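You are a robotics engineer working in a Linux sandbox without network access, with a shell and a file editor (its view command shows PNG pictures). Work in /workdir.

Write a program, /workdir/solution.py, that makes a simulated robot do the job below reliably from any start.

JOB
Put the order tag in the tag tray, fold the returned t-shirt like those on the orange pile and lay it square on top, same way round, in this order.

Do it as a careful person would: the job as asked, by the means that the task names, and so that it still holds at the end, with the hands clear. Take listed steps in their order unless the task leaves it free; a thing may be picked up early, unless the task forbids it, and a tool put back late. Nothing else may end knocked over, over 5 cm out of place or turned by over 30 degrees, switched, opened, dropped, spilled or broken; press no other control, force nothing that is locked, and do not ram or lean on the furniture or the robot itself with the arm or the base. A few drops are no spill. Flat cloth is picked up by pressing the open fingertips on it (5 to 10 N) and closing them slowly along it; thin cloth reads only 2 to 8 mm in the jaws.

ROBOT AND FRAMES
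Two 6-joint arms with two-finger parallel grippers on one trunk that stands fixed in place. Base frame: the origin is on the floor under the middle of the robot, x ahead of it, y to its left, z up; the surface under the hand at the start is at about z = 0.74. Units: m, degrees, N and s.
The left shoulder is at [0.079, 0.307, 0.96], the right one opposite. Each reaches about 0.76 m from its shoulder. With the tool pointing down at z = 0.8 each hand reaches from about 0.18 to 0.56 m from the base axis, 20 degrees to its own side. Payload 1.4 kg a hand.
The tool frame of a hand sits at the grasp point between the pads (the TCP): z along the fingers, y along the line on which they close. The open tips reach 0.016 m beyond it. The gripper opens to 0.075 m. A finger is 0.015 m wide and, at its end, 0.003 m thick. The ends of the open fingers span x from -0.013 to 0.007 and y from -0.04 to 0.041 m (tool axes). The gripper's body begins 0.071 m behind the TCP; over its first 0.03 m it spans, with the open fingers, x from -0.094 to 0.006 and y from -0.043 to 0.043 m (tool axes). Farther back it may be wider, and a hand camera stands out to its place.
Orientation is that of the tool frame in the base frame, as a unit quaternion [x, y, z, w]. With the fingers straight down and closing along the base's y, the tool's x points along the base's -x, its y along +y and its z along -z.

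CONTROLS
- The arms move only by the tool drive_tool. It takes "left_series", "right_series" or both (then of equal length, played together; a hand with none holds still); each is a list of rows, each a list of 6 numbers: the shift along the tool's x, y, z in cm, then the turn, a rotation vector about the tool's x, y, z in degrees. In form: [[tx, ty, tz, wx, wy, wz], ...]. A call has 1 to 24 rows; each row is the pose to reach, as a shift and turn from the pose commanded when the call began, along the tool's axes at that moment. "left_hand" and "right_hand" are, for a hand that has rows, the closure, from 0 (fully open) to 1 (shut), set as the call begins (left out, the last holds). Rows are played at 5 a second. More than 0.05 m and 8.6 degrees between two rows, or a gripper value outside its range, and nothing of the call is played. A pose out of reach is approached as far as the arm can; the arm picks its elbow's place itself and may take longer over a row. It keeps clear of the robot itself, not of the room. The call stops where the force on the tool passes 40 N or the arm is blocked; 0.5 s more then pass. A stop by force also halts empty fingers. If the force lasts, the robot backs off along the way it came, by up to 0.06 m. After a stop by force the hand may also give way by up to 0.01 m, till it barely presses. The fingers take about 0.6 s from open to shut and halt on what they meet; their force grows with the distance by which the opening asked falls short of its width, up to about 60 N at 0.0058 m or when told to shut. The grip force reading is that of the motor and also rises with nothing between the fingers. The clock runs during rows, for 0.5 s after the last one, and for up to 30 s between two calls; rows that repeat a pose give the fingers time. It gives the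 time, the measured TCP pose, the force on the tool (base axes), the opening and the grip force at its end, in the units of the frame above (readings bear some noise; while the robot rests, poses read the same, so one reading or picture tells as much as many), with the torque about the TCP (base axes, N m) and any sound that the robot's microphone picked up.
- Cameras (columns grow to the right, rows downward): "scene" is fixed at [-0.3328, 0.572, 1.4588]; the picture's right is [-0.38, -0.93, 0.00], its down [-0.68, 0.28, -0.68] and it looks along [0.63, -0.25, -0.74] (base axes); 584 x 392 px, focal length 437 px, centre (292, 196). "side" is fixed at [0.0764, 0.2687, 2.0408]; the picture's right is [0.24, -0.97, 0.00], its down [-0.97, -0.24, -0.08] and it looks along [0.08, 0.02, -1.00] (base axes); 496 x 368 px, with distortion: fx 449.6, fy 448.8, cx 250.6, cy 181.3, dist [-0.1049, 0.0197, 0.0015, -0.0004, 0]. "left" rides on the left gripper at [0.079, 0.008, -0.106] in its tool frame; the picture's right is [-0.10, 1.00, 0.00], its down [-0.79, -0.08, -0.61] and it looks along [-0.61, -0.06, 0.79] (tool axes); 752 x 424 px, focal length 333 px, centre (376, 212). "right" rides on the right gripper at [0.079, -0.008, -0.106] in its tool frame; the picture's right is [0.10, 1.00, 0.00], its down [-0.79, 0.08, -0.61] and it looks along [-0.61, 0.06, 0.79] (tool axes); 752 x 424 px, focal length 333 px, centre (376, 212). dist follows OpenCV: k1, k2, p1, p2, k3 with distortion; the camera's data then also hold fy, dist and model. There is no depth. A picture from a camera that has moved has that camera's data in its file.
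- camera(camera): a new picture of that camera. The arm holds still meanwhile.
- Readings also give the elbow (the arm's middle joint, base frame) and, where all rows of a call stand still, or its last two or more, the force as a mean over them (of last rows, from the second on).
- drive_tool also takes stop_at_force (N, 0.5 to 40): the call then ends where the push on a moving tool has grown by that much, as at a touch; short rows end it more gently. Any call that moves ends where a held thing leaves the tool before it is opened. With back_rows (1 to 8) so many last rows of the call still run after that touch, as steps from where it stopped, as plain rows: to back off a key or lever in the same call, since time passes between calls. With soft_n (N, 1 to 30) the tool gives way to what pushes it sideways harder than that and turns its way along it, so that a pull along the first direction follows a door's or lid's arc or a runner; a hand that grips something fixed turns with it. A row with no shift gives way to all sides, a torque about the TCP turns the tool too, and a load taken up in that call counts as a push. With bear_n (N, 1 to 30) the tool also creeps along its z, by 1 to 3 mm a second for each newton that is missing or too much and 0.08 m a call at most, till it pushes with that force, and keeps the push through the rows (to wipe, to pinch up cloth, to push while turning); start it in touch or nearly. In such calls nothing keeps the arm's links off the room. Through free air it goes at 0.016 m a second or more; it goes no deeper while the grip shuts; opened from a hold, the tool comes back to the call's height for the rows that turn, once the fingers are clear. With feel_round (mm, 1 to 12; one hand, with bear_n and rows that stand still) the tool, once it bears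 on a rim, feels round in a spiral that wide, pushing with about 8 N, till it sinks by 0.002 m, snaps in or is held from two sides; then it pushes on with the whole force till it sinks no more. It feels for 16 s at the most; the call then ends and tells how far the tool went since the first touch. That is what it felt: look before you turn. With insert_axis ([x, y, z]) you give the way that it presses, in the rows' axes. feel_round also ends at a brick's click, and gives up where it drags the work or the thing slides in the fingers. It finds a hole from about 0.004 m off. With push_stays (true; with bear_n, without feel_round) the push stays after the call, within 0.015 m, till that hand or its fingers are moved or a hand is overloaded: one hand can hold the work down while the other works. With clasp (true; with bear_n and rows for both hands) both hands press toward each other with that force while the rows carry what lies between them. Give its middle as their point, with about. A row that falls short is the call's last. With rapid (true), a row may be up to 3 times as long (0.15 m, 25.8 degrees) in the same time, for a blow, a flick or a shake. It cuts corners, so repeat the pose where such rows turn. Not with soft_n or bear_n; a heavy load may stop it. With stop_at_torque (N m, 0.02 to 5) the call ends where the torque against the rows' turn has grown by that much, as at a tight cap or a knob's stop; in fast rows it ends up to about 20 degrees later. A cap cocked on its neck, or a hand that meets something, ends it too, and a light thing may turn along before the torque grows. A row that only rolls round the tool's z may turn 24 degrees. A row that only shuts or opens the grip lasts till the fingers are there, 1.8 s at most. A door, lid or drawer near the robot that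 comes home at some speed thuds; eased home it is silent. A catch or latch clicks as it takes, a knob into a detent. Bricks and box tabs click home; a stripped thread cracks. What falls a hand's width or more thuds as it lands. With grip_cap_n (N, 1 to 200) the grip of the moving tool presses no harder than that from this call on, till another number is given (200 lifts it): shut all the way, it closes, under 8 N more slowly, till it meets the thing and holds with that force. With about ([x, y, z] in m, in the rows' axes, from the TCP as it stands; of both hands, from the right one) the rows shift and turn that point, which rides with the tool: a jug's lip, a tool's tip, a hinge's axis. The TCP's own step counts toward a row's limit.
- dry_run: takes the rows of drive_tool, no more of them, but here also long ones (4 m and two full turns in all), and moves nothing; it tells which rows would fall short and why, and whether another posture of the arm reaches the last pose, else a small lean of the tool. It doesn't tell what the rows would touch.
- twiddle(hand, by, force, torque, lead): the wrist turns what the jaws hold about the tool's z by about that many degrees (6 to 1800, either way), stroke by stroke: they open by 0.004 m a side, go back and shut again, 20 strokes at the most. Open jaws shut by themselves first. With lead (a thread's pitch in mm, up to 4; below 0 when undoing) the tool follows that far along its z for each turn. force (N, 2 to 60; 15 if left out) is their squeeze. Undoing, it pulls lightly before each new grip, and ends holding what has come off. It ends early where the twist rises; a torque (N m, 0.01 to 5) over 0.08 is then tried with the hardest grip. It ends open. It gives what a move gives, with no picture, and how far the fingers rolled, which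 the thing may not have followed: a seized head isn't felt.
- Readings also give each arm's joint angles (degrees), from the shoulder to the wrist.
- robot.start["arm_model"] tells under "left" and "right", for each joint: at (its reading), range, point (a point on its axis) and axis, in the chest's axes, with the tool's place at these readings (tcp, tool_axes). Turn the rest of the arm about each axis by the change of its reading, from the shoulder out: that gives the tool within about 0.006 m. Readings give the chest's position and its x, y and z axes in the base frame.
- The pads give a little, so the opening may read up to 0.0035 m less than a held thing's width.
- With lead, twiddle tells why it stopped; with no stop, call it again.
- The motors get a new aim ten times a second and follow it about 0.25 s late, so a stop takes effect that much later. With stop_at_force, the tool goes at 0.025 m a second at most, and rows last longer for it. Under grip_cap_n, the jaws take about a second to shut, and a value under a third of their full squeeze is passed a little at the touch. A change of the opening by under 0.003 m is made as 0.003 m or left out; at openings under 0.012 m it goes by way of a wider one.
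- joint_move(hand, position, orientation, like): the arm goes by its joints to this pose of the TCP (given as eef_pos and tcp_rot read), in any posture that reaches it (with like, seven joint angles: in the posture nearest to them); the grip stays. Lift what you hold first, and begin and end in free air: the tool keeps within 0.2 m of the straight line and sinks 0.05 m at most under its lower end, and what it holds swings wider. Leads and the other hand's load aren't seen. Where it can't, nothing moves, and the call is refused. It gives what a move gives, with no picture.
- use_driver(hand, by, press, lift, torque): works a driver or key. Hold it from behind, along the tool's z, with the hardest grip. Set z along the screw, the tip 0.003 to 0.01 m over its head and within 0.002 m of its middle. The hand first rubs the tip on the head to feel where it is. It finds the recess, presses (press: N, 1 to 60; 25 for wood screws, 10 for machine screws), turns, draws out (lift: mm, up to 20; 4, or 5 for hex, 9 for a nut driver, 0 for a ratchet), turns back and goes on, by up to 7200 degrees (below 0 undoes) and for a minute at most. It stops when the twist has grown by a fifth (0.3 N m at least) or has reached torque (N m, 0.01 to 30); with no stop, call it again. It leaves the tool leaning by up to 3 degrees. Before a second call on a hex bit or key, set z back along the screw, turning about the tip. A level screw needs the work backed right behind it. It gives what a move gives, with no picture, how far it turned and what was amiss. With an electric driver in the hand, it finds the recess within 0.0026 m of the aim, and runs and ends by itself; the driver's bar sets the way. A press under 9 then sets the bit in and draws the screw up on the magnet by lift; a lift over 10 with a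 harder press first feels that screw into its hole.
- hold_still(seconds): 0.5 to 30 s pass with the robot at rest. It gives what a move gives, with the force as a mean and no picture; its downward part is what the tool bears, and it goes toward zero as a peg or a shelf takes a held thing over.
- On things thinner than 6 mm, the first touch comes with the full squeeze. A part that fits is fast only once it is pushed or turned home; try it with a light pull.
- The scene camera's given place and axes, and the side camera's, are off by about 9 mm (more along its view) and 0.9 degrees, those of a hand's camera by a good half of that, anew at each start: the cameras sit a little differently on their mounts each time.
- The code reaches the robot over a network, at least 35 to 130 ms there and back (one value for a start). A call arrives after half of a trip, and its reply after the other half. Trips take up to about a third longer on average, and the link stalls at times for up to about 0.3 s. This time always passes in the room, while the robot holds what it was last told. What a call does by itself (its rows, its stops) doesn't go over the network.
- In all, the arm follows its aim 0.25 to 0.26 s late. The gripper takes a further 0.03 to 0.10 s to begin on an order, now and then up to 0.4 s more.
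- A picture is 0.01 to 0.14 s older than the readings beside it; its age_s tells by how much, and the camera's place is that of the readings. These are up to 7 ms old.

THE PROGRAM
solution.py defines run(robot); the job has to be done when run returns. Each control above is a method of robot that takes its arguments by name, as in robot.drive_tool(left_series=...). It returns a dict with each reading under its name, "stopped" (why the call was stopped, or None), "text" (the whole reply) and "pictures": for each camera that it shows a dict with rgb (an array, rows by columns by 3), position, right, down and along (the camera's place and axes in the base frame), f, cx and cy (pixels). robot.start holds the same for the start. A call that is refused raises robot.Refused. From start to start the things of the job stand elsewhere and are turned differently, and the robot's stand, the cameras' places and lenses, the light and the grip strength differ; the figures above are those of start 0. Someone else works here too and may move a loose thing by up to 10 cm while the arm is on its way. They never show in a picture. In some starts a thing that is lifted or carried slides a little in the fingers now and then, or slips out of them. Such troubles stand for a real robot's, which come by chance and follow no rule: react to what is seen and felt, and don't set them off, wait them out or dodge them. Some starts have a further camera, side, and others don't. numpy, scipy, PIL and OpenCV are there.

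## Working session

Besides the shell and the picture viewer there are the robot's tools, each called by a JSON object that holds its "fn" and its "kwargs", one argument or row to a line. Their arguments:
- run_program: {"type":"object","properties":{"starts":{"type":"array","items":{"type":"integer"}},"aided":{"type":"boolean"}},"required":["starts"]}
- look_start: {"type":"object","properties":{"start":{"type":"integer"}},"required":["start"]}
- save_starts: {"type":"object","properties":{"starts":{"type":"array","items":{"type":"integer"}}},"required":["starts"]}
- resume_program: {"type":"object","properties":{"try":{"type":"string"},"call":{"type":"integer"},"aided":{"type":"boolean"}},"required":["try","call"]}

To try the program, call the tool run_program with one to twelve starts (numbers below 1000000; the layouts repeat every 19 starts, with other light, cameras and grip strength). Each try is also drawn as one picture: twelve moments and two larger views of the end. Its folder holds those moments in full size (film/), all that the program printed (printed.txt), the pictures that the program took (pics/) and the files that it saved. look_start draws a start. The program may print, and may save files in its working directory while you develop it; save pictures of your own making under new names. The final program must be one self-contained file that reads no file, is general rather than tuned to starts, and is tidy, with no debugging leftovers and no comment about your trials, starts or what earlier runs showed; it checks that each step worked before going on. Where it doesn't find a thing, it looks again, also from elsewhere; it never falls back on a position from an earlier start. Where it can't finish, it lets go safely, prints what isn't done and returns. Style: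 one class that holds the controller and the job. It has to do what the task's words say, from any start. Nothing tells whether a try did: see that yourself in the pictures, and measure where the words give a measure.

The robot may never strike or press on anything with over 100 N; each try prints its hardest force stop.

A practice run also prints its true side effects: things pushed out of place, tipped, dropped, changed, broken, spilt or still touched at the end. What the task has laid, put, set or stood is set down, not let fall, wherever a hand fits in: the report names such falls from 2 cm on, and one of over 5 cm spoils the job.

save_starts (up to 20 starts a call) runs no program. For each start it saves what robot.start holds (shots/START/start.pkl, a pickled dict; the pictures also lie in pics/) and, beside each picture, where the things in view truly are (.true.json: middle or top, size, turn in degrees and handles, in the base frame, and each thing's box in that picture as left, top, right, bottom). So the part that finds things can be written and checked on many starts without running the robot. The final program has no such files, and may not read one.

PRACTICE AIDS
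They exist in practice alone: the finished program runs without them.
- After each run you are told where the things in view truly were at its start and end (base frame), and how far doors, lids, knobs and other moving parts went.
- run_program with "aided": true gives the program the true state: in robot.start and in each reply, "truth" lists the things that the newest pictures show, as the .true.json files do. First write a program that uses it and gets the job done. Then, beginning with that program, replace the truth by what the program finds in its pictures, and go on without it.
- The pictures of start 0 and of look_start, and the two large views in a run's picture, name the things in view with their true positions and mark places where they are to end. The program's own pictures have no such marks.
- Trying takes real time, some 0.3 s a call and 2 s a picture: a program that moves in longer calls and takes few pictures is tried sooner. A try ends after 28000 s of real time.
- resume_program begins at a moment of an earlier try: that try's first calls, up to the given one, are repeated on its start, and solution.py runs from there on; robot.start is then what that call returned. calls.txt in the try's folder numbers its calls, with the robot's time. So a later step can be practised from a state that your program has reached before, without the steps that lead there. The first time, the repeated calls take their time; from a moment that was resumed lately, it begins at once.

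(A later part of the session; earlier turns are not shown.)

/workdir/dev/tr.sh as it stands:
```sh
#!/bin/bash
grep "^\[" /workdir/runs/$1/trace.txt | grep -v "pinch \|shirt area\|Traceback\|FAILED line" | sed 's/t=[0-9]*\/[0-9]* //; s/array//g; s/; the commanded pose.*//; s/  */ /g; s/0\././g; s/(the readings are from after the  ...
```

```bash
cd /workdir; for n in 66 68 70 75; do echo "=== $n"; cat runs/037_start$n/printed.txt; dev/tr.sh 037_start$n 200; done
```

```text
=== 66
[0] STEP survey
[49] STEP put_tag_in_tray
[77] STEP fold_and_pile
[85] tray from [ .577 .242 89.869] to [ .58 .4 89.869]
[101] TRAY True [ .584 .401 9.308] [.577, .399, .757] -9.0
[113] grasp any
[125] width .222
[125] lay .222 [ .38 -.04 . ] .25
[144] grasp ('sleeve', 'sleeve', False)
[156] width .261
[156] lay .261 [ .31 -.02 . ] .33
[175] grasp ('hem', 'hem', True)
[188] width .234
[188] lay .234 [.68 . . ] -.42
[207] grasp ('sleeve', 'sleeve', False)
[222] width .368
[222] lay .368 [ .31 -.02 . ] .33
[241] grasp ('hem', 'hem', True)
[255] width .253
[255] lay .253 [.68 . . ] -.42
[274] grasp ('sleeve', 'sleeve', False)
[289] width .412
[289] lay .412 [ .31 -.02 . ] .33
[308] grasp ('hem', 'hem', True)
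[321] width .297
[321] lay .297 [.68 . . ] -.42
[340] FLAT [ 7.10000e-01 -3.00000e-03 1.81372e+02]
[377] EMPTY ['left']
[406] EMPTY ['left']
[474] STRIP
[499] PACKET True [ .635 .013 -3.223 .202 .18 ] out .006 sun None
[503] pile guess [ .519 -.446 23.003] seen [ .518 -.444 25.03 ] [ .526 -.443 24. ] [[2.0, -11.0, 1.0], [8.0, -4.0, -1.0]]
[503] pile to [ .385 .027 -3.223]
[512] pile guess [ .549 -.439 11.7 ] seen [ .543 -.442 19.84 ] [ .551 -.442 19. ] [[5.0, -8.0, 1.0], [9.0, .0, -1.0]]
[521] pile guess [ .545 -.468 4.367] seen [ .549 -.463 5.174] [ .557 -.466 4. ] [[6.0, -3.0, 1.0], [9.0, 1.0, -1.0]]
[530] pile guess [ .554 -.438 -1.299] seen [ .562 -.435 -9.625] [ .569 -.438 -1. ] [[6.0, -14.0, 1.0], [5.0, -13.0, 1.0]]
[539] pile guess [ .562 -.392 -7.489] seen [ .569 -.389 -8.883] [ .576 -.393 -9. ] [[5.0, -12.0, 1.0], [5.0, -11.0, 1.0]]
[548] pile guess [ .566 -.312 .013] seen [ .576 -.312 -2.48 ] [ .584 -.315 -3. ] [[3.0, -8.0, 1.0], [3.0, -7.0, 1.0]]
[557] pile guess [ .559 -.388 -4.625] seen [ .573 -.383 -4.639] [ .58 -.387 -5. ] [[4.0, -11.0, .0], [4.0, -9.0, .0]]
[584] drag right [ .578 -.394 .812] [ .389 -.171 .813] tilt [16, 4, 0, 0, 0] [1, 2, 12, 17, 21, 19, 19, 18, 20, 22, 23, 24, 24, 23, 23, 24, 24, 25, 25, 23, 25, 25, 22]
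[588] pile guess [ .381 -.16 -3.224] seen [ .384 -.155 -.464] [ .391 -.157 . ] [[6.0, -8.0, .0], [6.0, -7.0, .0]]
[597] pile guess [ .371 -.08 8.432] seen [ .377 -.078 11.139] [ .384 -.078 11. ] [[7.0, -2.0, 1.0], [7.0, -.0, 1.0]]
[606] pile guess [ .384 -.009 -4.658] seen [ 3.840e-01 -1.200e-02 -1.359e+01] [ .391 -.016 -14. ] [[5.0, -12.0, 1.0], [5.0, -8.0, 1.0]]
[615] pile guess [ .384 .025 -3.073] seen [ .383 .032 -7.205] [ .386 .027 -8. ] [[6.0, -11.0, .0], [6.0, -9.0, .0]]
[615] SLID True [-2.000e-03 4.000e-03 -3.983e+00]
[624] pile guess [ .383 .032 -7.205] seen [ .382 .031 -7.774] [ .386 .027 -8. ] [[6.0, -11.0, .0], [6.0, -9.0, .0]]
[647] INSPECT False [-.125 -.01 . ]
[647] JUDGE corners [[-104, -85], [83, -103], [88, 79], [-107, 90]] neck [93, 8] own [[81, 26], [87, -32], [-28, -50], [-57, 4]] z [10, 11, 11, 5, 11] top .037
[647] [ .386 .027 -8. ] [[6.0, -11.0, .0], [6.0, -9.0, .0]]
[647] FAILED RuntimeError('the t-shirt does not lie square on the pile')
[647] SETDOWN {'left': False, 'right': False}
[649] STEP fold_and_pile
[673] pile guess [ .504 .099 -28.777] seen [ .486 .136 -48.934] [ .386 .027 -8. ] [[6.0, -11.0, .0], [6.0, -9.0, .0]]
[685] pile to [ .52 -.46 -48.934]
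[694] pile guess [ .52 .108 -49.218] seen [ .536 .09 -9.547] [ .386 .027 -8. ] [[6.0, -11.0, .0], [6.0, -9.0, .0]]
[703] pile guess [ .601 .061 -23.946] seen [ .604 .087 -7.811] [ .386 .027 -8. ] [[6.0, -11.0, .0], [6.0, -9.0, .0]]
[712] pile guess [ 6.0400e-01 2.9000e-02 -9.2682e+01] seen [ 6.1400e-01 6.8000e-02 -7.8718e+01] [ .386 .027 -8. ] [[6.0, -11.0, .0], [6.0, -9.0, .0]]
[721] pile guess [ 6.0600e-01 1.0000e-02 -1.0059e+02] seen [ 6.2600e-01 3.8000e-02 -8.7527e+01] [ .386 .027 -8. ] [[6.0, -11.0, .0], [6.0, -9.0, .0]]
[730] pile guess [ 6.1800e-01 8.1000e-02 -8.7811e+01] seen [ 6.2500e-01 4.0000e-02 -8.9851e+01] [ .386 .027 -8. ] [[6.0, -11.0, .0], [6.0, -9.0, .0]]
[739] pile guess [ 6.070e-01 -3.200e-02 -9.923e+01] seen [ 5.8600e-01 -3.0000e-03 -1.0557e+02] [ .386 .027 -8. ] [[6.0, -11.0, .0], [6.0, -9.0, .0]]
[748] pile guess [ 5.54000e-01 -7.50000e-02 -1.04058e+02] seen [ 5.69000e-01 -3.70000e-02 -1.02394e+02] [ .386 .027 -8. ] [[6.0, -11.0, .0], [6.0, -9.0, .0]]
[757] pile guess [ .541 -.111 -108.108] seen [ .572 -.096 -86.974] [ .386 .027 -8. ] [[6.0, -11.0, .0], [6.0, -9.0, .0]]
[766] pile guess [ 5.6300e-01 -5.3000e-02 -8.7258e+01] seen [ 5.2800e-01 -3.8000e-02 -4.6385e+01] [ .386 .027 -8. ] [[6.0, -11.0, .0], [6.0, -9.0, .0]]
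[770] STOP stopped in row 3 (left hand): the force on the tool passed its limit at 40 N 
[770] SHORT left cmd [ .518 -.01 .754] read [.447 .11 .75 ] 1.463 [-.8, 1.6, 3.9]
[775] pile guess [ .564 -.103 -55.763] seen [ 5.49000e-01 -4.10000e-02 -1.33868e+02] [ .406 .021 -15. ] [[-1.0, -11.0, 2.0], [-11.0, -12.0, 3.0]]
[815] drag right [ .529 -.04 .812] [ .519 -.474 .813] tilt [22, 8, 0, 0, 0] [1, 1, 1, 0, 1, 0, 0, 0, 2, 2, 8, 14, 20, 22, 20, 19, 19, 21, 21, 22, 23, 24, 24, 23, 26, 23, 23, 22, 23, 23, 23, 21, 23, 22
[819] pile guess [ .536 -.476 -49.019] seen [ .516 -.431 -2.609] [ .404 .021 -15. ] [[-9.0, -11.0, 2.0], [-9.0, -12.0, 3.0]]
[828] pile guess [ .476 -.497 -29.504] seen [ .479 -.461 -45.565] [ .404 .021 -15. ] [[-9.0, -11.0, 2.0], [-9.0, -12.0, 3.0]]
[837] pile guess [ .495 -.45 -47.446] seen [ .509 -.421 -24.489] [ .404 .021 -15. ] [[-9.0, -11.0, 2.0], [-9.0, -12.0, 3.0]]
[846] pile guess [ .476 -.494 -24.489] seen [ .478 -.477 -36.242] [ .404 .021 -15. ] [[-9.0, -11.0, 2.0], [-9.0, -12.0, 3.0]]
[855] pile guess [ .506 -.453 -46.759] seen [ .527 -.418 -.811] [ .404 .021 -15. ] [[-9.0, -11.0, 2.0], [-9.0, -12.0, 3.0]]
[864] pile guess [ .507 -.468 -25.525] seen [ .513 -.428 -19.958] [ .404 .021 -15. ] [[-9.0, -11.0, 2.0], [-9.0, -12.0, 3.0]]
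[873] pile guess [ .473 -.494 -28.854] seen [ .477 -.465 -43.254] [ .404 .021 -15. ] [[-9.0, -11.0, 2.0], [-9.0, -12.0, 3.0]]
[882] pile guess [ .508 -.445 -53.771] seen [ .529 -.416 -1.079] [ .404 .021 -15. ] [[-9.0, -11.0, 2.0], [-9.0, -12.0, 3.0]]
[891] pile guess [ .508 -.466 -25.793] seen [ .514 -.429 -2.184] [ .404 .021 -15. ] [[-9.0, -11.0, 2.0], [-9.0, -12.0, 3.0]]
[900] pile guess [ .474 -.495 -29.08 ] seen [ .477 -.466 -42.842] [ .404 .021 -15. ] [[-9.0, -11.0, 2.0], [-9.0, -12.0, 3.0]]
[909] pile guess [ .508 -.445 -53.359] seen [ .529 -.421 -2.62 ] [ .404 .021 -15. ] [[-9.0, -11.0, 2.0], [-9.0, -12.0, 3.0]]
[918] pile guess [ .507 -.469 -27.335] seen [ .513 -.43 -21.38 ] [ .404 .021 -15. ] [[-9.0, -11.0, 2.0], [-9.0, -12.0, 3.0]]
[927] pile guess [ .472 -.496 -23.525] seen [ .477 -.471 -4.758] [ .404 .021 -15. ] [[-9.0, -11.0, 2.0], [-9.0, -12.0, 3.0]]
[936] pile guess [ .507 -.45 -51.275] seen [ .526 -.423 -4.781] [ .404 .021 -15. ] [[-9.0, -11.0, 2.0], [-9.0, -12.0, 3.0]]
[945] pile guess [ .503 -.471 -29.495] seen [ .514 -.432 -19.224] [ .404 .021 -15. ] [[-9.0, -11.0, 2.0], [-9.0, -12.0, 3.0]]
[954] pile guess [ .475 -.499 -28.12 ] seen [ .478 -.469 -42.092] [ .404 .021 -15. ] [[-9.0, -11.0, 2.0], [-9.0, -12.0, 3.0]]
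[963] pile guess [ .509 -.448 -52.61 ] seen [ .526 -.422 -4.493] [ .404 .021 -15. ] [[-9.0, -11.0, 2.0], [-9.0, -12.0, 3.0]]
[972] pile guess [ .503 -.47 -29.207] seen [ .51 -.433 -22.289] [ .404 .021 -15. ] [[-9.0, -11.0, 2.0], [-9.0, -12.0, 3.0]]
[981] pile guess [ .468 -.498 -24.433] seen [ .477 -.484 -34.454] [ .404 .021 -15. ] [[-9.0, -11.0, 2.0], [-9.0, -12.0, 3.0]]
[990] pile guess [ .498 -.467 -49.413] seen [ .525 -.426 -4.964] [ .404 .021 -15. ] [[-9.0, -11.0, 2.0], [-9.0, -12.0, 3.0]]
[999] pile guess [ .501 -.474 -29.679] seen [ .518 -.436 -16.461] [ .404 .021 -15. ] [[-9.0, -11.0, 2.0], [-9.0, -12.0, 3.0]]
[1008] pile guess [ .483 -.488 -36.66 ] seen [ .478 -.469 -42.012] [ .404 .021 -15. ] [[-9.0, -11.0, 2.0], [-9.0, -12.0, 3.0]]
[1008] SLID False [-.042 -.009 6.922]
[1020] grasp any
[1025] STOP stopped in row 2 (right hand): the force on the tool passed its limit at 57 N 
[1025] SHORT left cmd [.532 .049 .774] read [.515 .048 .811] 1.991 [1.1, -.3, 6.2]
[1025] SHORT right cmd [ .292 -.032 .775] read [ .293 -.029 .811] 1.534 [-4.5, .4, 13.1]
[1026] STOP stopped in row 3 (right hand): the force on the tool passed its limit at 60 N 
[1026] SHORT left cmd [.532 .049 .765] read [.515 .048 .81 ] 2.878 [1.1, -.5, 5.2]
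[1026] SHORT right cmd [ .292 -.032 .766] read [ .293 -.029 .81 ] 2.332 [-4.9, .8, 17.5]
[1028] EMPTY ['left', 'right']
[1030] STOP stopped in row 1 (right hand): the force on the tool passed its limit at 40 N 
[1030] SHORT left cmd [.531 .049 .785] read [.521 .049 .813] 1.553 [.2, .4, .2]
[1030] SHORT right cmd [ .292 -.032 .786] read [ .288 -.044 .812] 3.575 [-3.9, -.7, 15.1]
[1031] STOP stopped in row 2 (right hand): the force on the tool passed its limit at 40 N 
[1031] SHORT left cmd [.527 .048 .774] read [.521 .048 .81 ] 1.843 [-3.5, 2.5, 4.9]
[1031] SHORT right cmd [ .296 -.03 .775] read [ .299 -.032 .811] 4.058 [-3.9, .5, 12.4]
[1032] STOP stopped in row 3 (right hand): the force on the tool passed its limit at 67 N 
[1032] SHORT left cmd [.527 .048 .765] read [.521 .047 .809] 2.126 [2.0, -.3, 3.7]
[1032] SHORT right cmd [ .296 -.03 .766] read [ .299 -.033 .81 ] 4.779 [-3.2, 1.2, 16.7]
[1034] EMPTY ['left', 'right']
[1035] STOP stopped in row 1 (right hand): the force on the tool passed its limit at 42 N 
[1035] SHORT left cmd [.527 .048 .785] read [.526 .046 .811] 1.554 [-1.8, .4, 8.8]
[1035] SHORT right cmd [ .296 -.03 .786] read [ .3 -.036 .812] 4.142 [-2.1, .1, 11.2]
[1037] STOP stopped in row 2 (right hand): the force on the tool passed its limit at 44 N 
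[1037] SHORT left cmd [.522 .047 .774] read [.528 .043 .81 ] 2.434 [-.8, .6, 8.2]
[1037] SHORT right cmd [ .301 -.028 .775] read [ .3 -.04 .812] 4.985 [-2.6, -.4, 9.7]
[1038] STOP stopped in row 3 (right hand): the force on the tool passed its limit at 53 N 
[1038] SHORT left cmd [.522 .047 .765] read [.528 .041 .81 ] 2.968 [.7, .1, 4.9]
[1038] SHORT right cmd [ .301 -.028 .766] read [ .301 -.041 .811] 5.714 [-6.1, .3, 19.9]
[1040] EMPTY ['left', 'right']
[1042] STOP stopped in row 1 (right hand): the force on the tool passed its limit at 40 N 
[1042] SHORT left cmd [.522 .047 .785] read [.546 .051 .809] 6.306 [-.5, 6.0, 11.1]
[1042] SHORT right cmd [ .301 -.028 .786] read [ .306 -.037 .808] 4.777 [-1.0, 1.9, 7.7]
[1042] SETDOWN {'left': True, 'right': True}
[1043] STOP stopped in row 1 (left hand): the force on the tool passed its limit at 40 N 
[1043] SHORT left cmd [.547 .051 .77 ] read [.545 .046 .81 ] 1.607 [-3.5, 1.8, 1.0]
[1044] STOP stopped in row 1 (right hand): the force on the tool changed by as much as was asked
[1044] SHORT right cmd [ .307 -.037 .771] read [ .308 -.036 .811] .81 [-1.4, 1.2, 4.5]
[1061] grasp any
[1067] STOP stopped in row 2 (right hand): the force on the tool passed its limit at 52 N 
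[1067] SHORT left cmd [.558 .049 .757] read [.562 .055 .805] 1.419 [-.4, 2.1, 15.3]
[1067] SHORT right cmd [ .302 -.042 .758] read [ .297 -.023 .798] 5.639 [3.6, -1.9, 12.9]
[1069] EMPTY ['left', 'right']
[1073] STOP stopped in row 1 (right hand): the force on the tool passed its limit at 52 N 
[1073] SHORT left cmd [.546 .049 .757] read [.583 .048 .797] 8.78 [-2.4, 1.7, 2.3]
[1073] SHORT right cmd [ .312 -.037 .758] read [ .287 -.026 .798] 7.941 [.6, -.9, 11.3]
[1076] EMPTY ['left', 'right']
[1078] SHORT right cmd [ .303 -.033 .786] read [ .277 -.051 .8 ] 7.772 [-2.8, -3.6, 18.1]
[1079] STOP stopped in row 2 (right hand): the force on the tool passed its limit at 47 N 
[1079] SHORT left cmd [.549 .048 .774] read [.568 .043 .791] 4.907 [2.7, -.5, 3.0]
[1079] SHORT right cmd [ .308 -.031 .775] read [ .267 -.056 .804] 11.711 [1.1, -.4, .9]
[1080] STOP stopped in row 4 (right hand): the force on the tool passed its limit at 49 N 
[1080] SHORT left cmd [.549 .048 .765] read [.576 .038 .784] 6.901 [1.4, -1.4, .8]
[1080] SHORT right cmd [ .308 -.031 .766] read [ .259 -.059 .802] 14.279 [-2.3, -.2, 2.2]
[1084] EMPTY ['left', 'right']
[1086] SETDOWN {'left': True, 'right': True}
[1088] STOP stopped in row 1 (right hand): the force on the tool changed by as much as was asked
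[1088] SHORT right cmd [ .308 -.031 .771] read [ .285 -.04 .793] 6.615 [-.2, -.3, .6]
[1089] SHORT left cmd [.549 .048 .771] read [.58 .042 .788] 7.763 [2.0, -.9, 1.5]
[1104] grasp any
[1109] STOP stopped in row 2 (left hand): the force on the tool passed its limit at 40 N 
[1109] SHORT left cmd [.338 .122 .774] read [.332 .115 .798] .793 [-.3, .7, .7]
[1109] SHORT right cmd [ .584 -.08 .774] read [ .585 -.075 .797] .676 [-3.2, -1.5, .7]
[1110] STOP stopped in row 2 (left hand): the force on the tool passed its limit at 49 N 
[1110] SHORT left cmd [.338 .122 .765] read [.328 .115 .797] 4.83 [-.3, .4, 6.4]
[1110] SHORT right cmd [ .584 -.08 .765] read [ .586 -.078 .779] 1.063 [.2, -.9, -.9]
[1115] EMPTY ['left', 'right']
[1118] SHORT left cmd [.342 .119 .774] read [.314 .136 .796] 8.256 [-1.1, 9.1, 37.1]
[1119] STOP stopped in row 2 (left hand): the force on the tool passed its limit at 48 N 
[1119] SHORT left cmd [.342 .119 .765] read [.306 .14 .802] 1.374 [.4, 1.8, 7.8]
[1119] SHORT right cmd [ .579 -.074 .761] read [ .581 -.08 .778] .816 [1.4, -.3, 1.0]
[1124] EMPTY ['left', 'right']
[1132] EMPTY ['left', 'right']
[1134] SETDOWN {'left': True, 'right': True}
[1135] STOP stopped in row 1 (left hand): the force on the tool changed by as much as was asked
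[1135] SHORT left cmd [.346 .116 .77 ] read [.351 .115 .777] 1.079 [.1, .4, 2.7]
[1151] grasp ('hem', 'sleeve', False)
[1151] FAILED ^^^^^^^^^^^^^^^^^^^^^^^^^^^^^^^^^^^^^^^^^^^^^^^^^^^^^^^^^^^^^^^^^^^^^^
[1151] end
=== 68
[0] STEP survey
[49] STEP put_tag_in_tray
[78] STEP fold_and_pile
[86] tray from [ .524 .128 88.632] to [ .52 .3 88.632]
[102] TRAY True [ .521 .301 88.644] [.513, .313, .757] -9.0
[126] grasp any
[138] width .252
[138] lay .252 [ .33 -.14 . ] .25
[157] grasp ('sleeve', 'sleeve', False)
[173] width .408
[173] lay .408 [ .27 -.11 . ] .33
[192] grasp ('sleeve', 'hem', True)
[206] width .349
[206] lay .349 [ .34 .04 -2. ] .34
[225] grasp ('hem', 'hem', False)
[237] width .254
[237] lay .254 [ .26 -.13 . ] .33
[242] STOP stopped in row 2 (right hand): the force on the tool passed its limit at 42 N 
[242] SHORT left cmd [.264 .007 .764] read [ .27 -.003 .767] 2.697 [1.1, .2, 4.4]
[242] SHORT right cmd [ .242 -.244 .755] read [ .274 -.236 .757] 8.965 [1.7, -.4, 11.7]
[256] grasp ('hem', 'sleeve', False)
[270] width .317
[270] lay .317 [ .64 -.12 25. ] -.34
[289] grasp ('hem', 'hem', True)
[301] width .268
[301] lay .268 [.64 . . ] -.42
[320] grasp ('hem', 'hem', True)
[334] width .248
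[334] lay .248 [.64 . . ] -.42
[353] grasp ('sleeve', 'sleeve', False)
[366] width .395
[366] lay .395 [ .27 -.11 . ] .33
[385] grasp ('hem', 'hem', True)
[397] width .293
[397] lay .293 [.64 . . ] -.42
[416] FLAT [6.70000e-01 3.00000e-03 1.80808e+02]
[472] STRIP
[497] PACKET True [ 5.920e-01 -2.000e-03 6.984e+00 2.140e-01 1.790e-01] out .006 sun [-.042 .007 -.064]
[501] pile guess [ .48 -.631 -3.805] seen [ .481 -.63 -29.438] [ .512 -.617 -28. ] [[-1.0, -5.0, 1.0], [5.0, 1.0, -2.0]]
[501] pile to [ .338 -.034 6.984]
[528] drag right [ .439 -.618 .813] [ .342 -.295 .813] tilt [8, 0, 0, 0, 0] [4, 13, 18, 20, 23, 21, 20, 23, 25, 22, 25, 24, 25, 23, 25, 23, 24, 22, 24, 20, 24, 24, 19]
[532] pile guess [ .379 -.305 6.947] seen [ .368 -.288 -13.804] [ .388 -.279 -12. ] [[6.0, -16.0, .0], [12.0, -9.0, -2.0]]
[541] pile guess [ .364 -.225 6.395] seen [ .363 -.216 5.52 ] [ .382 -.205 7. ] [[8.0, -4.0, 1.0], [13.0, .0, -2.0]]
[550] pile guess [ .342 -.142 14.416] seen [ .347 -.14 11.74 ] [ .363 -.129 13. ] [[8.0, -5.0, 1.0], [13.0, 3.0, -1.0]]
[559] pile guess [ .331 -.061 11.74 ] seen [ .341 -.06 5.591] [ .355 -.051 7. ] [[8.0, -3.0, 1.0], [12.0, 4.0, -1.0]]
[568] pile guess [ .336 -.041 6.941] seen [ .338 -.042 5.664] [ .351 -.033 7. ] [[8.0, -3.0, 1.0], [12.0, 6.0, -1.0]]
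[568] SLID True [ . -.008 -1.319]
[578] pile guess [ .338 -.042 5.664] seen [ .338 -.041 6.212] [ .351 -.033 7. ] [[8.0, -3.0, 1.0], [12.0, 6.0, -1.0]]
[600] INSPECT True [-.044 .009 2.137]
[600] JUDGE corners [[-103, 79], [-101, -88], [87, -103], [92, 101]] neck [98, 18] own [[103, 48], [65, -36], [43, 13], [-15, 15]] z [10, 13, 26, 13, 7] top .039
[600] [ .35 -.033 7. ] [[9.0, -3.0, 1.0], [13.0, 5.0, -1.0]]
[600] STEP put_pile_back
[604] pile guess [ .338 -.041 6.212] seen [ .338 -.032 7.826] [ .35 -.033 7. ] [[9.0, -3.0, 1.0], [13.0, 5.0, -1.0]]
[604] pile to [ .481 -.63 -29.438]
[613] pile guess [ .362 -.105 16.722] seen [ .36 -.095 22.437] [ .373 -.089 22. ] [[5.0, -11.0, 1.0], [9.0, -2.0, .0]]
[622] pile guess [ .39 -.169 22.437] seen [ .397 -.17 26.068] [ .411 -.158 26. ] [[5.0, -11.0, 1.0], [7.0, -6.0, .0]]
[631] pile guess [ .432 -.242 26.068] seen [ .436 -.238 29.531] [ .45 -.221 3. ] [[4.0, -11.0, 1.0], [6.0, -8.0, .0]]
[641] pile guess [ .461 -.311 2.635] seen [ .466 -.31 19.092] [ .483 -.293 2. ] [[6.0, -1.0, 1.0], [8.0, -6.0, .0]]
[650] pile guess [ .467 -.373 -1.107] seen [ .467 -.371 .934] [ .487 -.357 1. ] [[9.0, -6.0, 1.0], [1.0, -5.0, 1.0]]
[659] pile guess [ .469 -.451 .934] seen [ .474 -.451 3.275] [ .495 -.434 4. ] [[1.0, -4.0, 1.0], [1.0, -3.0, 1.0]]
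[668] pile guess [ .458 -.512 -16.923] seen [ .458 -.509 -16.309] [ .48 -.496 -16. ] [[7.0, -11.0, 1.0], [7.0, -11.0, 1.0]]
[677] pile guess [ .423 -.578 -25.205] seen [ .43 -.579 -24.744] [ .454 -.567 -24. ] [[4.0, -6.0, .0], [4.0, -6.0, .0]]
[686] pile guess [ .487 -.625 -34.123] seen [ .48 -.626 -31.18 ] [ .505 -.613 -31. ] [[2.0, -6.0, 1.0], [3.0, -5.0, 1.0]]
[686] SLID True [-1.000e-03 3.000e-03 -1.742e+00]
[690] JUDGE corners [[-100, -89], [89, -103], [93, 100], [-103, 80]] neck [99, 19] own [[104, 48], [66, -36], [44, 12], [-15, 15]] z [10, 13, 26, 13, 7] top .039
[690] STEP put_tray_back
[690] tray from [ .521 .301 88.644] to [ .524 .128 88.632]
[706] TRAY True [ .526 .127 88.044] [.522, .141, .757] -9.0
[706] STEP rest
[708] end
=== 70
[0] STEP survey
[49] STEP put_tag_in_tray
[77] STEP fold_and_pile
[85] tray from [ .519 .251 91.456] to [ .52 .42 91.456]
[101] TRAY True [ .523 .417 91.305] [.529, .405, .757] -9.0
[113] grasp any
[121] EMPTY ['left']
[132] width .295
[132] lay .295 [ .34 -.13 . ] .25
[151] grasp ('sleeve', 'hem', False)
[163] width .254
[163] lay .254 [ .27 -.11 . ] .33
[182] grasp ('sleeve', 'sleeve', False)
[188] SHORT left cmd [.246 .003 .756] read [.239 .005 .8 ] .414 [-.5, .2, .3]
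[193] EMPTY ['left']
[200] STOP stopped in row 1 (left hand): the arm was blocked (arm near the robot's body)
[200] SHORT left cmd [.286 .028 .947] read [ .252 -.012 .763] 15.324 [-1.3, -.8, 4.7]
[200] SHORT right cmd [ .49 -.287 .948] read [ .489 -.288 .759] 13.144 [1.4, -.4, 3.3]
[200] width None
[200] SETDOWN {'left': True, 'right': True}
[217] grasp ('hem', 'hem', True)
[228] width .183
[228] lay .183 [.64 . . ] -.42
[247] grasp ('hem', 'sleeve', True)
[260] width .297
[260] lay .297 [ .27 -.11 . ] .33
[279] grasp ('hem', 'hem', True)
[296] width .443
[296] lay .44 [ .27 -.11 . ] .33
[315] grasp ('sleeve', 'sleeve', False)
[327] width .429
[327] lay .429 [ .27 -.11 . ] .33
[346] grasp ('hem', 'hem', True)
[360] width .286
[360] lay .286 [.64 . . ] -.42
[379] FLAT [ 6.69000e-01 -3.00000e-03 1.77695e+02]
[433] STRIP
[458] PACKET True [ .58 .009 -.185 .209 .203] out .008 sun [-.045 -.006 -.005]
[462] pile guess [ .595 -.518 -.402] seen [ .594 -.517 1.716] [ .595 -.529 . ] [[7.0, -6.0, 1.0], [1.0, -2.0, -1.0]]
[462] pile to [ .326 .009 -.185]
[476] SHORT right cmd [ .472 -.414 .773] read [ .538 -.454 .802] 18.613 [4.1, -9.1, 22.7]
[478] SHORT right cmd [ .537 -.454 .882] read [ .494 -.428 .851] 18.154 [-2.8, .4, -.3]
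[478] drag right [ .569 -.515 .812] [ .341 -.231 .813] tilt [22, 4, 0, 0, 0] [2, 9, 13, 16, 22, 17, 17, 15, 16, 19, 21, 23]
[482] pile guess [ .578 -.457 -2.164] seen [ .541 -.427 2.01 ] [ .543 -.439 . ] [[1.0, -9.0, 1.0], [14.0, -6.0, -2.0]]
[491] pile guess [ .553 -.351 -6.886] seen [ .562 -.352 -19.469] [ .565 -.366 -21. ] [[6.0, -1.0, 1.0], [1.0, -5.0, -2.0]]
[500] pile guess [ .566 -.317 -7.535] seen [ .566 -.306 -8.612] [ .57 -.318 -1. ] [[8.0, -16.0, 1.0], [12.0, -13.0, -2.0]]
[509] pile guess [ .552 -.347 -13.151] seen [ .561 -.34 -11.883] [ .564 -.353 -13. ] [[7.0, -15.0, .0], [12.0, -12.0, -2.0]]
[518] pile guess [ .532 -.412 -14.027] seen [ .546 -.408 -1.306] [ .548 -.422 -12. ] [[8.0, -16.0, .0], [12.0, -14.0, -2.0]]
[547] drag right [ .56 -.42 .813] [ .34 -.19 .813] tilt [14, 0, 0, 0, 0] [2, 8, 15, 17, 21, 20, 19, 17, 19, 22, 23, 24, 25, 24, 22, 25, 25, 24, 24, 22, 26, 23, 25, 25, 23]
[563] pile guess [ .322 -.176 -.195] seen [ 3.21000e-01 -1.78000e-01 3.58406e+02] [ .328 -.18 1. ] [[12.0, -9.0, .0], [14.0, -11.0, -2.0]]
[572] pile guess [ 3.23000e-01 -9.80000e-02 3.58406e+02] seen [ 3.32000e-01 -9.50000e-02 3.56267e+02] [ .34 -.101 -5. ] [[1.0, -14.0, .0], [14.0, -14.0, -2.0]]
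[581] pile guess [ 3.23000e-01 -1.70000e-02 3.58412e+02] seen [ 3.35000e-01 -1.50000e-02 3.52843e+02] [ .343 -.022 -8. ] [[1.0, -16.0, .0], [14.0, -14.0, -2.0]]
[590] pile guess [ 3.11000e-01 -8.90000e-02 3.43948e+02] seen [ 3.21000e-01 -9.70000e-02 3.47451e+02] [ .328 -.104 -14. ] [[1.0, -14.0, .0], [12.0, -12.0, -2.0]]
[599] pile guess [ 3.20000e-01 -6.10000e-02 3.59385e+02] seen [ 3.20000e-01 -5.90000e-02 3.60395e+02] [ .329 -.064 -1. ] [[9.0, -1.0, .0], [12.0, -1.0, -2.0]]
[608] pile guess [ 3.23000e-01 -4.00000e-02 3.59045e+02] seen [ 3.25000e-01 -3.90000e-02 3.59114e+02] [ .334 -.045 -2. ] [[9.0, -11.0, .0], [12.0, -11.0, -2.0]]
[617] pile guess [3.26000e-01 6.00000e-03 3.59114e+02] seen [3.33000e-01 8.00000e-03 3.56181e+02] [ .34 . -6. ] [[9.0, -13.0, .0], [11.0, -12.0, -2.0]]
[617] SLID True [ 7.00000e-03 -1.00000e-03 3.56365e+02]
[626] pile guess [3.33000e-01 8.00000e-03 3.56181e+02] seen [3.32000e-01 7.00000e-03 3.55532e+02] [ .34 . -6. ] [[9.0, -13.0, .0], [11.0, -12.0, -2.0]]
[648] INSPECT True [-.05 -.009 .868]
[648] JUDGE corners [[-102, -92], [95, -94], [91, 108], [-103, 103]] neck [94, 0] own [[87, 55], [94, -37], [-49, -33], [-52, 86]] z [10, 15, 14, 8, 7] top .04
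[648] [ .34 . -6. ] [[9.0, -13.0, .0], [11.0, -12.0, -2.0]]
[648] STEP put_pile_back
[653] pile guess [3.32000e-01 7.00000e-03 3.55532e+02] seen [3.3500e-01 5.0000e-03 3.5544e+02] [ .34 . -6. ] [[9.0, -13.0, .0], [11.0, -12.0, -2.0]]
[653] pile to [ .594 -.517 1.716]
[662] pile guess [ 3.49000e-01 -5.60000e-02 3.75638e+02] seen [ 3.54000e-01 -4.80000e-02 3.72335e+02] [ .361 -.064 1. ] [[12.0, -3.0, .0], [13.0, -1.0, -1.0]]
[671] pile guess [ 3.84000e-01 -1.18000e-01 3.81231e+02] seen [ 3.81000e-01 -1.12000e-01 3.86042e+02] [ .388 -.124 24. ] [[8.0, -12.0, .0], [9.0, -9.0, -1.0]]
[680] pile guess [ 4.27000e-01 -1.75000e-01 3.88187e+02] seen [ 4.38000e-01 -1.75000e-01 3.91662e+02] [ .442 -.184 3. ] [[6.0, -12.0, .0], [6.0, -1.0, .0]]
[690] pile guess [ 4.90000e-01 -2.33000e-01 3.93807e+02] seen [ 4.90000e-01 -2.33000e-01 3.96829e+02] [ .493 -.241 35. ] [[6.0, -1.0, .0], [6.0, -1.0, .0]]
[699] pile guess [ 5.38000e-01 -2.97000e-01 3.96829e+02] seen [ 5.44000e-01 -2.97000e-01 3.98942e+02] [ .545 -.303 38. ] [[5.0, -1.0, .0]]
[708] pile guess [ 5.70000e-01 -3.61000e-01 3.83144e+02] seen [ 5.72000e-01 -3.59000e-01 3.84171e+02] [ .572 -.369 23. ] [[7.0, -11.0, .0], [7.0, -11.0, .0]]
[717] pile guess [ .589 -.434 375.275] seen [ .598 -.429 375.161] [ .596 -.44 14. ] [[1.0, -6.0, .0], [1.0, -6.0, .0]]
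[726] pile guess [ .592 -.482 35.446] seen [ .588 -.487 359.89 ] [ .584 -.501 -2. ] [[8.0, -1.0, .0], [8.0, -1.0, .0]]
[735] pile guess [ .591 -.506 361.771] seen [ .59 -.501 362.846] [ .586 -.515 1. ] [[11.0, -8.0, .0], [11.0, -8.0, .0]]
[735] SLID True [-4.00000e-03 1.60000e-02 3.61129e+02]
[739] JUDGE corners [[-103, 104], [-102, -93], [96, -94], [90, 107]] neck [93, -1] own [[87, 54], [95, -38], [-49, -34], [-53, 86]] z [10, 15, 14, 8, 7] top .04
[739] STEP put_tray_back
[739] tray from [ .523 .417 91.305] to [ .519 .251 91.456]
[755] TRAY True [ .523 .251 91.518] [.524, .241, .757] -9.0
[755] STEP rest
[757] end
=== 75
[0] STEP survey
[49] STEP put_tag_in_tray
[77] STEP fold_and_pile
[85] tray from [.523 .197 1.704] to [.38 .36 1.704]
[101] TRAY True [.385 .364 2.435] [.373, .366, .757] -177.0
[125] grasp any
[135] width .191
[135] lay .191 [ .39 -.02 . ] .25
[154] grasp ('hem', 'hem', False)
[167] width .263
[167] lay .263 [.32 . . ] .33
[186] grasp ('hem', 'hem', True)
[199] width .291
[199] lay .291 [.68 . . ] -.42
[218] FLAT [7.1300e-01 1.0000e-03 1.8148e+02]
[252] STOP stopped in row 3 (right hand): the held thing left the tool
[252] SHORT right cmd [ .417 -. .776] read [ .423 -.171 .807] 37.009 [.6, .4, -2.1]
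[302] EMPTY ['left']
[331] EMPTY ['left']
[399] STRIP
[407] EMPTY ['left']
[424] PACKET False [ 5.240e-01 -2.000e-03 2.167e+00 3.930e-01 2.020e-01] out .021 sun None
[433] EMPTY ['left', 'right']
[450] PACKET False [ 5.260e-01 -2.000e-03 2.128e+00 3.880e-01 2.020e-01] out .026 sun None
[459] EMPTY ['left', 'right']
[476] PACKET False [ .527 -.002 1.847 .388 .201] out .026 sun None
[485] EMPTY ['left']
[502] PACKET False [ .528 -.003 1.796 .386 .202] out .029 sun None
[511] EMPTY ['left']
[528] PACKET False [ 5.280e-01 -2.000e-03 2.213e+00 3.860e-01 2.030e-01] out .029 sun None
[528] FAILED RuntimeError('the t-shirt is not folded neatly')
[528] SETDOWN {'left': False, 'right': False}
[530] STEP fold_and_pile
[550] grasp ('sleeve', 'sleeve', False)
[560] width .176
[560] lay .176 [.32 . . ] .33
[566] SHORT left cmd [.293 .099 .834] read [.293 .098 .783] .691 [.5, .3, -.4]
[566] SHORT right cmd [ .294 -.08 .833] read [ .293 -.078 .796] .286 [.3, -.1, -.9]
[580] grasp any
[590] width .184
[590] lay .184 [.32 . . ] .33
[610] grasp ('hem', 'hem', True)
[625] width .286
[625] lay .286 [.68 . . ] -.42
[644] grasp ('sleeve', 'sleeve', False)
[658] width .404
[658] lay .404 [.32 . . ] .33
[677] grasp ('hem', 'hem', True)
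[691] width .29
[691] lay .29 [.68 . . ] -.42
[710] FLAT [ .709 -. 178.947]
[766] STRIP
[791] PACKET True [ .621 .014 -1.377 .192 .191] out .01 sun None
[795] pile guess [ .558 -.566 21.132] seen [ .556 -.562 25.824] [ .58 -.548 26. ] [[1.0, -11.0, 1.0], [8.0, -5.0, -2.0]]
[795] pile to [ .376 .02 -1.377]
[830] drag right [ .552 -.535 .812] [ .39 -.14 .813] tilt [22, 2, 0, 0, 0] [2, 6, 10, 16, 20, 18, 18, 16, 18, 18, 21, 23, 25, 25, 27, 26, 27, 26, 27, 27, 27, 25, 24, 21, 24, 25, 21, 21, 21, 19, 23]
[834] pile guess [ .39 -.165 -1.35 ] seen [ .375 -.16 2.08 ] [ .387 -.153 3. ] [[7.0, -6.0, 2.0], [12.0, -4.0, -1.0]]
[843] pile guess [ .372 -.08 2.08 ] seen [ .382 -.077 -4.596] [ .392 -.071 -3. ] [[5.0, -1.0, 1.0], [8.0, -6.0, -1.0]]
[852] pile guess [ 3.740e-01 1.000e-03 -2.452e+00] seen [ 3.820e-01 4.000e-03 -5.445e+00] [ .39 .006 -5. ] [[4.0, -12.0, 1.0], [8.0, -4.0, -1.0]]
[861] pile guess [ .376 .082 -3.3 ] seen [ .383 .078 -7.759] [ .39 .08 -8. ] [[5.0, -11.0, 2.0], [8.0, -5.0, .0]]
[870] pile guess [ 3.730e-01 -1.000e-03 -7.759e+00] seen [ .381 .008 -7.372] [ .39 .012 -6. ] [[4.0, -11.0, 1.0], [7.0, -6.0, -1.0]]
[879] pile guess [ .38 .023 -1.753] seen [.382 .026 .554] [.39 .029 1. ] [[6.0, -5.0, 1.0], [8.0, -.0, -1.0]]
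[879] SLID True [.006 .006 1.932]
[888] pile guess [.382 .026 .554] seen [ .382 .024 -.093] [.39 .029 1. ] [[6.0, -5.0, 1.0], [8.0, -.0, -1.0]]
[912] INSPECT True [-.041 -.016 3.839]
[912] JUDGE corners [[-106, 99], [-99, -84], [95, -75], [78, 115]] neck [96, 11] own [[85, 87], [85, 2], [-50, -52], [-18, 75]] z [15, 10, 27, 11, 10] top .042
[912] [.389 .029 1. ] [[7.0, -5.0, 1.0], [9.0, -.0, -1.0]]
[912] STEP put_pile_back
[917] pile guess [ .382 .024 -.093] seen [.383 .025 .107] [.389 .029 1. ] [[7.0, -5.0, 1.0], [9.0, -.0, -1.0]]
[917] pile to [ .556 -.562 25.824]
[926] pile guess [ .397 -.051 9.003] seen [ .399 -.035 8.669] [ .408 -.04 8. ] [[7.0, -2.0, 1.0], [9.0, 8.0, .0]]
[935] pile guess [ .425 -.109 1.814] seen [ .43 -.11 1.407] [ .442 -.113 1. ] [[7.0, -2.0, 1.0], [9.0, 6.0, .0]]
[944] pile guess [ .444 -.188 1.407] seen [ .449 -.191 9.342] [ .462 -.191 9. ] [[7.0, -2.0, 1.0], [9.0, 5.0, .0]]
[954] pile guess [ .475 -.265 11.486] seen [ .479 -.265 14.133] [ .494 -.262 14. ] [[6.0, -4.0, 1.0], [8.0, 2.0, .0]]
[963] pile guess [ .498 -.343 14.133] seen [ .504 -.346 16.669] [ .521 -.338 17. ] [[6.0, -7.0, 1.0], [7.0, -2.0, .0]]
[972] pile guess [ .513 -.423 14.524] seen [ .518 -.425 14.333] [ .537 -.416 15. ] [[6.0, -5.0, .0], [7.0, -2.0, .0]]
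[981] pile guess [ .524 -.503 12.188] seen [ .531 -.5 12.224] [ .552 -.489 13. ] [[6.0, -4.0, .0], [7.0, -2.0, .0]]
[990] pile guess [ .541 -.544 12.224] seen [ .543 -.541 11.337] [ .565 -.531 12. ] [[8.0, -3.0, 1.0], [8.0, -2.0, 1.0]]
[999] pile guess [ .555 -.564 26.811] seen [ .552 -.567 24.692] [ .574 -.55 26. ] [[2.0, -11.0, 1.0], [2.0, -9.0, 1.0]]
[999] SLID True [-.004 -.006 -1.132]
[1003] JUDGE corners [[-107, 97], [-100, -86], [95, -75], [77, 116]] neck [96, 11] own [[83, 86], [84, 1], [-49, -53], [-18, 75]] z [14, 10, 27, 10, 10] top .042
[1003] STEP put_tray_back
[1003] tray from [.386 .364 2.442] to [.523 .197 1.704]
[1019] TRAY True [.526 .202 1.719] [.517, .209, .757] -177.0
[1019] STEP rest
[1021] end
```

```bash
cd /workdir; cat tmp/t54.py; cat dev/rep.py; cat dev/seq.py; cat dev/folds.py; cat dev/ends.py; cat dev/pics.py
```

```text
import sys; sys.path.insert(0,'/workdir/dev')
from rep import *
import re
T=[]
for d in sorted(sum([glob.glob(f'/workdir/runs/{r}_start*') for r in sys.argv[1:]],[])):
    t=open(d+'/trace.txt').read()
    if 'INSPECT' not in t: continue
    L=Log(d,-1); b=L.b
    for i,(n,tag,st) in enumerate(L.states):
        if tag!='laid': continue
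        L.use(i); V=L.views(0,0); N=[m for m in L.shots if m<=n][-4:]; V=[L.view(m) for m in N]; p=b.places['pile']
        sh=b.chart(V,0.075,['tray']); o=b.outside((*p,*M.PILE_FOOT),sh['outline']); sun=b.sun_on(sh)
        print(d,n,np.percentile(o,[50,90,98,100]),sun is not None and b.to_local(p,sun),b.sun,len(sh['print'])*M.CELL**2)
        G=b.to_base(p,b.grid((-.17,-.16),(.17,.16),.0008)[::-1,::-1]); px=lambda l:np.round(np.c_[(.16-l[:,1])/.0008,(.17-l[:,0])/.0008]).astype(np.int32)
        for v in V:
            im=np.ascontiguousarray(b.sample(v,v['rgb'].astype('f4'),G,.075)[:,:,::-1]); im=np.clip(im*200/np.percentile(im[...,2],97),0,255).astype('u1')
            cv2.polylines(im,[px(np.array([(1,1),(1,-1),(-1,-1),(-1,1)])*M.PILE_FOOT/2)],True,(0,255,0),1); cv2.polylines(im,[px(b.to_local(p,sh['outline']))],True,(255,255,255),1); T.append(cv2.putText(im,d[-11:],(3,14),0,.5,(0,255,255),1))
save(T,4)
"""offline access to a logged try"""
import sys; sys.path.insert(0,'/workdir/dev')
from fake import *
import glob
np.set_printoptions(precision=3,suppress=True,linewidth=200)
M=module()
def entries(d):
    out=[]
    with open(d+'/log.pkl','rb') as f:
        while True:
            try: out.append(pickle.load(f))
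            except EOFError: return out
class One:
    def __init__(s,start): s.start=start
    def camera(s,camera): return s.next
class Log:
    def __init__(s,d,state=None):
        s.E=entries(d); st=dict(s.E[0][3]); st['pictures']=dict.fromkeys(s.E[0][4]); s.rob=One(st); s.b=M.ShirtFolder(s.rob)
        s.states=[(e[0],e[2],e[3]) for e in s.E if e[1]=='state']; s.shots=[e[0] for e in s.E if e[1]=='camera']; s.by={e[0]:e for e in s.E if e[1] not in('state','start','data')}
        s.data=[(e[0],e[2],e[3]) for e in s.E if e[1]=='data']
        s.truth={}
        for e in s.by.values():
            for t in e[3].get('truth') or []:
                if not(t['name'].startswith('folded') and t['centre'][2]<0.785): s.truth.setdefault(t['name'],t)
        if state is not None: s.use(state)
    def use(s,i):
        for k,v in s.states[i][2].items():
            if k!='truth': setattr(s.b,k,v)
    def view(s,n):
        s.b.reading=([s.rob.start]+[x[3] for k,x in s.by.items() if k<n and 'left_eef_pos' in x[3]])[-1]
        e=s.by[n]; c=e[2]['camera']; r=dict(e[3]); p=dict(r['pictures'][c]); p['rgb']=cv2.imdecode(p['rgb'],1)[:,:,::-1].copy(); r['pictures']={c:p}; s.rob.next=r
        v=s.b.shoot(c); v['n']=n; v['truth']=r.get('truth'); return v
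    def views(s,a=0,b=1e9): return [s.view(n) for n in s.shots if a<=n<=b]
PAL=np.array([[60,60,60],[130,130,60],[255,60,0],[0,110,255],[0,255,255],[200,230,255]],'u1')
def tile(T,cols):
    h=max(t.shape[0] for t in T); w=max(t.shape[1] for t in T); T=[np.pad(t,((0,h-t.shape[0]),(0,w-t.shape[1]),(0,0))) for t in T]
    while len(T)%cols: T.append(0*T[0])
    return np.vstack([np.hstack(T[i:i+cols]) for i in range(0,len(T),cols)])
def save(T,cols,scale=1,name='m'):
    im=tile(T,cols); cv2.imwrite(f'/workdir/tmp/{name}.png',cv2.resize(im,None,fx=scale,fy=scale,interpolation=cv2.INTER_AREA))
"""seq.py run [starts]: one row per try of the charted shirt at each look"""
from rep import *
def panel(L,d,pins=(),res=0.0022,size=0.72,centre=None):
    b=L.b; c=(d['outline'].min(0)+d['outline'].max(0))/2 if centre is None else np.array(centre); G=b.grid(c-size/2,c+size/2,res)[::-1,::-1]; A=0; W=1e-6
    for n in d['views']:
        v=L.view(n); lab=b.sample(v,cv2.erode((v['labels']!=0).astype('u1')|cv2.dilate((v['labels']==3).astype('u1'),np.ones((5,5))),np.ones((3,3))),G,d.get('h',.005))
        e=b.eye(v)[0]; D=np.linalg.norm(G-e[:2],axis=2); h=e[2]-.74; w=lab*(v['focal'][0]*h/(D*D+h*h)/1000)**6*(h*h/(D*D+h*h))**2
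        A=A+w[...,None]*b.sample(v,v['rgb'],G,d.get('h',.005))[:,:,::-1]; W=W+w
    im=A/W[...,None]; im=np.ascontiguousarray(np.clip(im*190/np.percentile(im[...,2],97),0,255).astype('u1'))
    px=lambda p:(int((c[1]+size/2-p[1])/res),int((c[0]+size/2-p[0])/res))
    for k,col in(('outline',(255,255,255)),('model',(0,255,0))):
        if d.get(k) is not None and (k!='outline' or OUT): cv2.polylines(im,[np.array([px(p) for p in d[k]])],True,col,1)
    t=d['truth']
    if t:
        for k,p in enumerate(t['own_corners']+[t['neck']]): cv2.circle(im,px(p),2,(255,0,255),-1); cv2.putText(im,'0123n'[k],px(p),0,.5,(0,255,255))
    for h,p in pins: cv2.drawMarker(im,px(p),(255,0,0) if h=='left' else (0,0,255),1,10,2)
    cv2.putText(im,f"{L.name} #{d['views'][-1]} {t.get('lies_open','')} {np.round(c,2)} {d.get('tag','')}",(2,12),0,.42,(255,255,255)); return im
OUT=os.environ.get('OUT')
def panels(d,**k):
    L=Log(d,-1); L.name=d.split('start')[-1]; T=[]
    for i,(n,tag,x) in enumerate(L.data):
        if tag!='shirt': continue
        pins=[]
        for m,t,y in L.data[i+1:]:
            if t=='shirt': break
            if t=='pinch': pins+=list(y.items())
        T.append(lambda x=x,pins=pins:panel(L,x,pins,**k))
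    return T
if __name__=='__main__':
    ds=[f'/workdir/runs/{sys.argv[1]}_start{s}' for s in sys.argv[2].split(',')] if len(sys.argv)>2 and sys.argv[2]!='-' else sorted(glob.glob(f'/workdir/runs/{sys.argv[1]}_start*'))
    sl=eval('slice(%s)'%sys.argv[3]) if len(sys.argv)>3 else slice(None)
    res=float(sys.argv[4]) if len(sys.argv)>4 else 0.0022; size=float(sys.argv[5]) if len(sys.argv)>5 else 0.7
    R=[[f() for f in panels(d,res=res,size=size)[sl]] for d in ds]; R=[r for r in R if r]; cols=int(1920/R[0][0].shape[1]); n=max(map(len,R))
    n=min(cols,n) if n*2>cols else n
    T=[t for r in R for t in r+[0*r[0]]*(-len(r)%n)]; save(T,min(len(T),cols//n*n))
"""folds.py RUN starts [res]: the looks from FLAT on, one row per fold"""
from seq import *
R=[]; res=float(sys.argv[3]) if len(sys.argv)>3 else 0.0018; cols=int(sys.argv[4]) if len(sys.argv)>4 else 6
for s in sys.argv[2].split(','):
    d=f'/workdir/runs/{sys.argv[1]}_start{s}'; L=Log(d,-1); N=[n for n,t,x in L.data if t=='shirt']; P=panels(d,res=res,size=0.54)
    for n in [n for n,t,x in L.states if t=='flat']:
        i=max(k for k,m in enumerate(N) if m<=n); stop=min([m for m,t,x in L.states if m>n and t in('flat','slid','laid','end')]+[1e9])
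        r=[P[k]() for k in range(i,len(N)) if N[k]<=stop][:cols]; R+=r+[0*r[0]]*(cols-len(r))
save(R,cols)
"""ends.py RUN starts: the pictures of the pile at the inspection and at the end"""
from rep import *
T=[]
for s in sys.argv[2].split(','):
    d=f'/workdir/runs/{sys.argv[1]}_start{s}'; L=Log(d,-1)
    laid=[(n,x) for n,t,x in L.states if t=='laid']
    if not laid: continue
    n,st=laid[-1]; N=[k for k in L.shots if k<=n][-4:]; snap=[k for _,t,x in L.data if t=='snap' for k in x][-1:]
    for k in [N[0],N[3]]+snap:
        v=L.view(k); p=(st['places']['pile'] if k in N else L.b.places['pile'])
        G=L.b.to_base(p,L.b.grid((-.17,-.15),(.17,.15),.001)[::-1,::-1]); im=np.ascontiguousarray(L.b.sample(v,v['rgb'].astype('f4'),G,.085)[:,:,::-1]); im=np.clip(im*200/np.percentile(im[...,2],97),0,255).astype('u1')
        T.append(cv2.putText(im,f'{s} #{k}',(3,14),0,.5,(0,255,255),1))
    T+=[0*T[-1]]*(-len(T)%3)
save(T,6)
"""pics.py RUN_startN n1,n2,... [cols] [scale]: logged pictures at or after these calls"""
from rep import *
L=Log('/workdir/runs/'+sys.argv[1],-1); N=[min(k for k in L.shots if k>=int(n)) for n in sys.argv[2].split(',')]
T=[cv2.putText(np.ascontiguousarray(L.view(n)['rgb'][:,:,::-1]),str(n),(5,20),0,.7,(0,255,255),2) for n in N]
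save(T,int(sys.argv[3]) if len(sys.argv)>3 else 2,float(sys.argv[4]) if len(sys.argv)>4 else 1)
```

```bash
cd /workdir/dev; export OMP_NUM_THREADS=1; python ends.py 037 60,68,70,75,59,66
```

```text
(no output)
```

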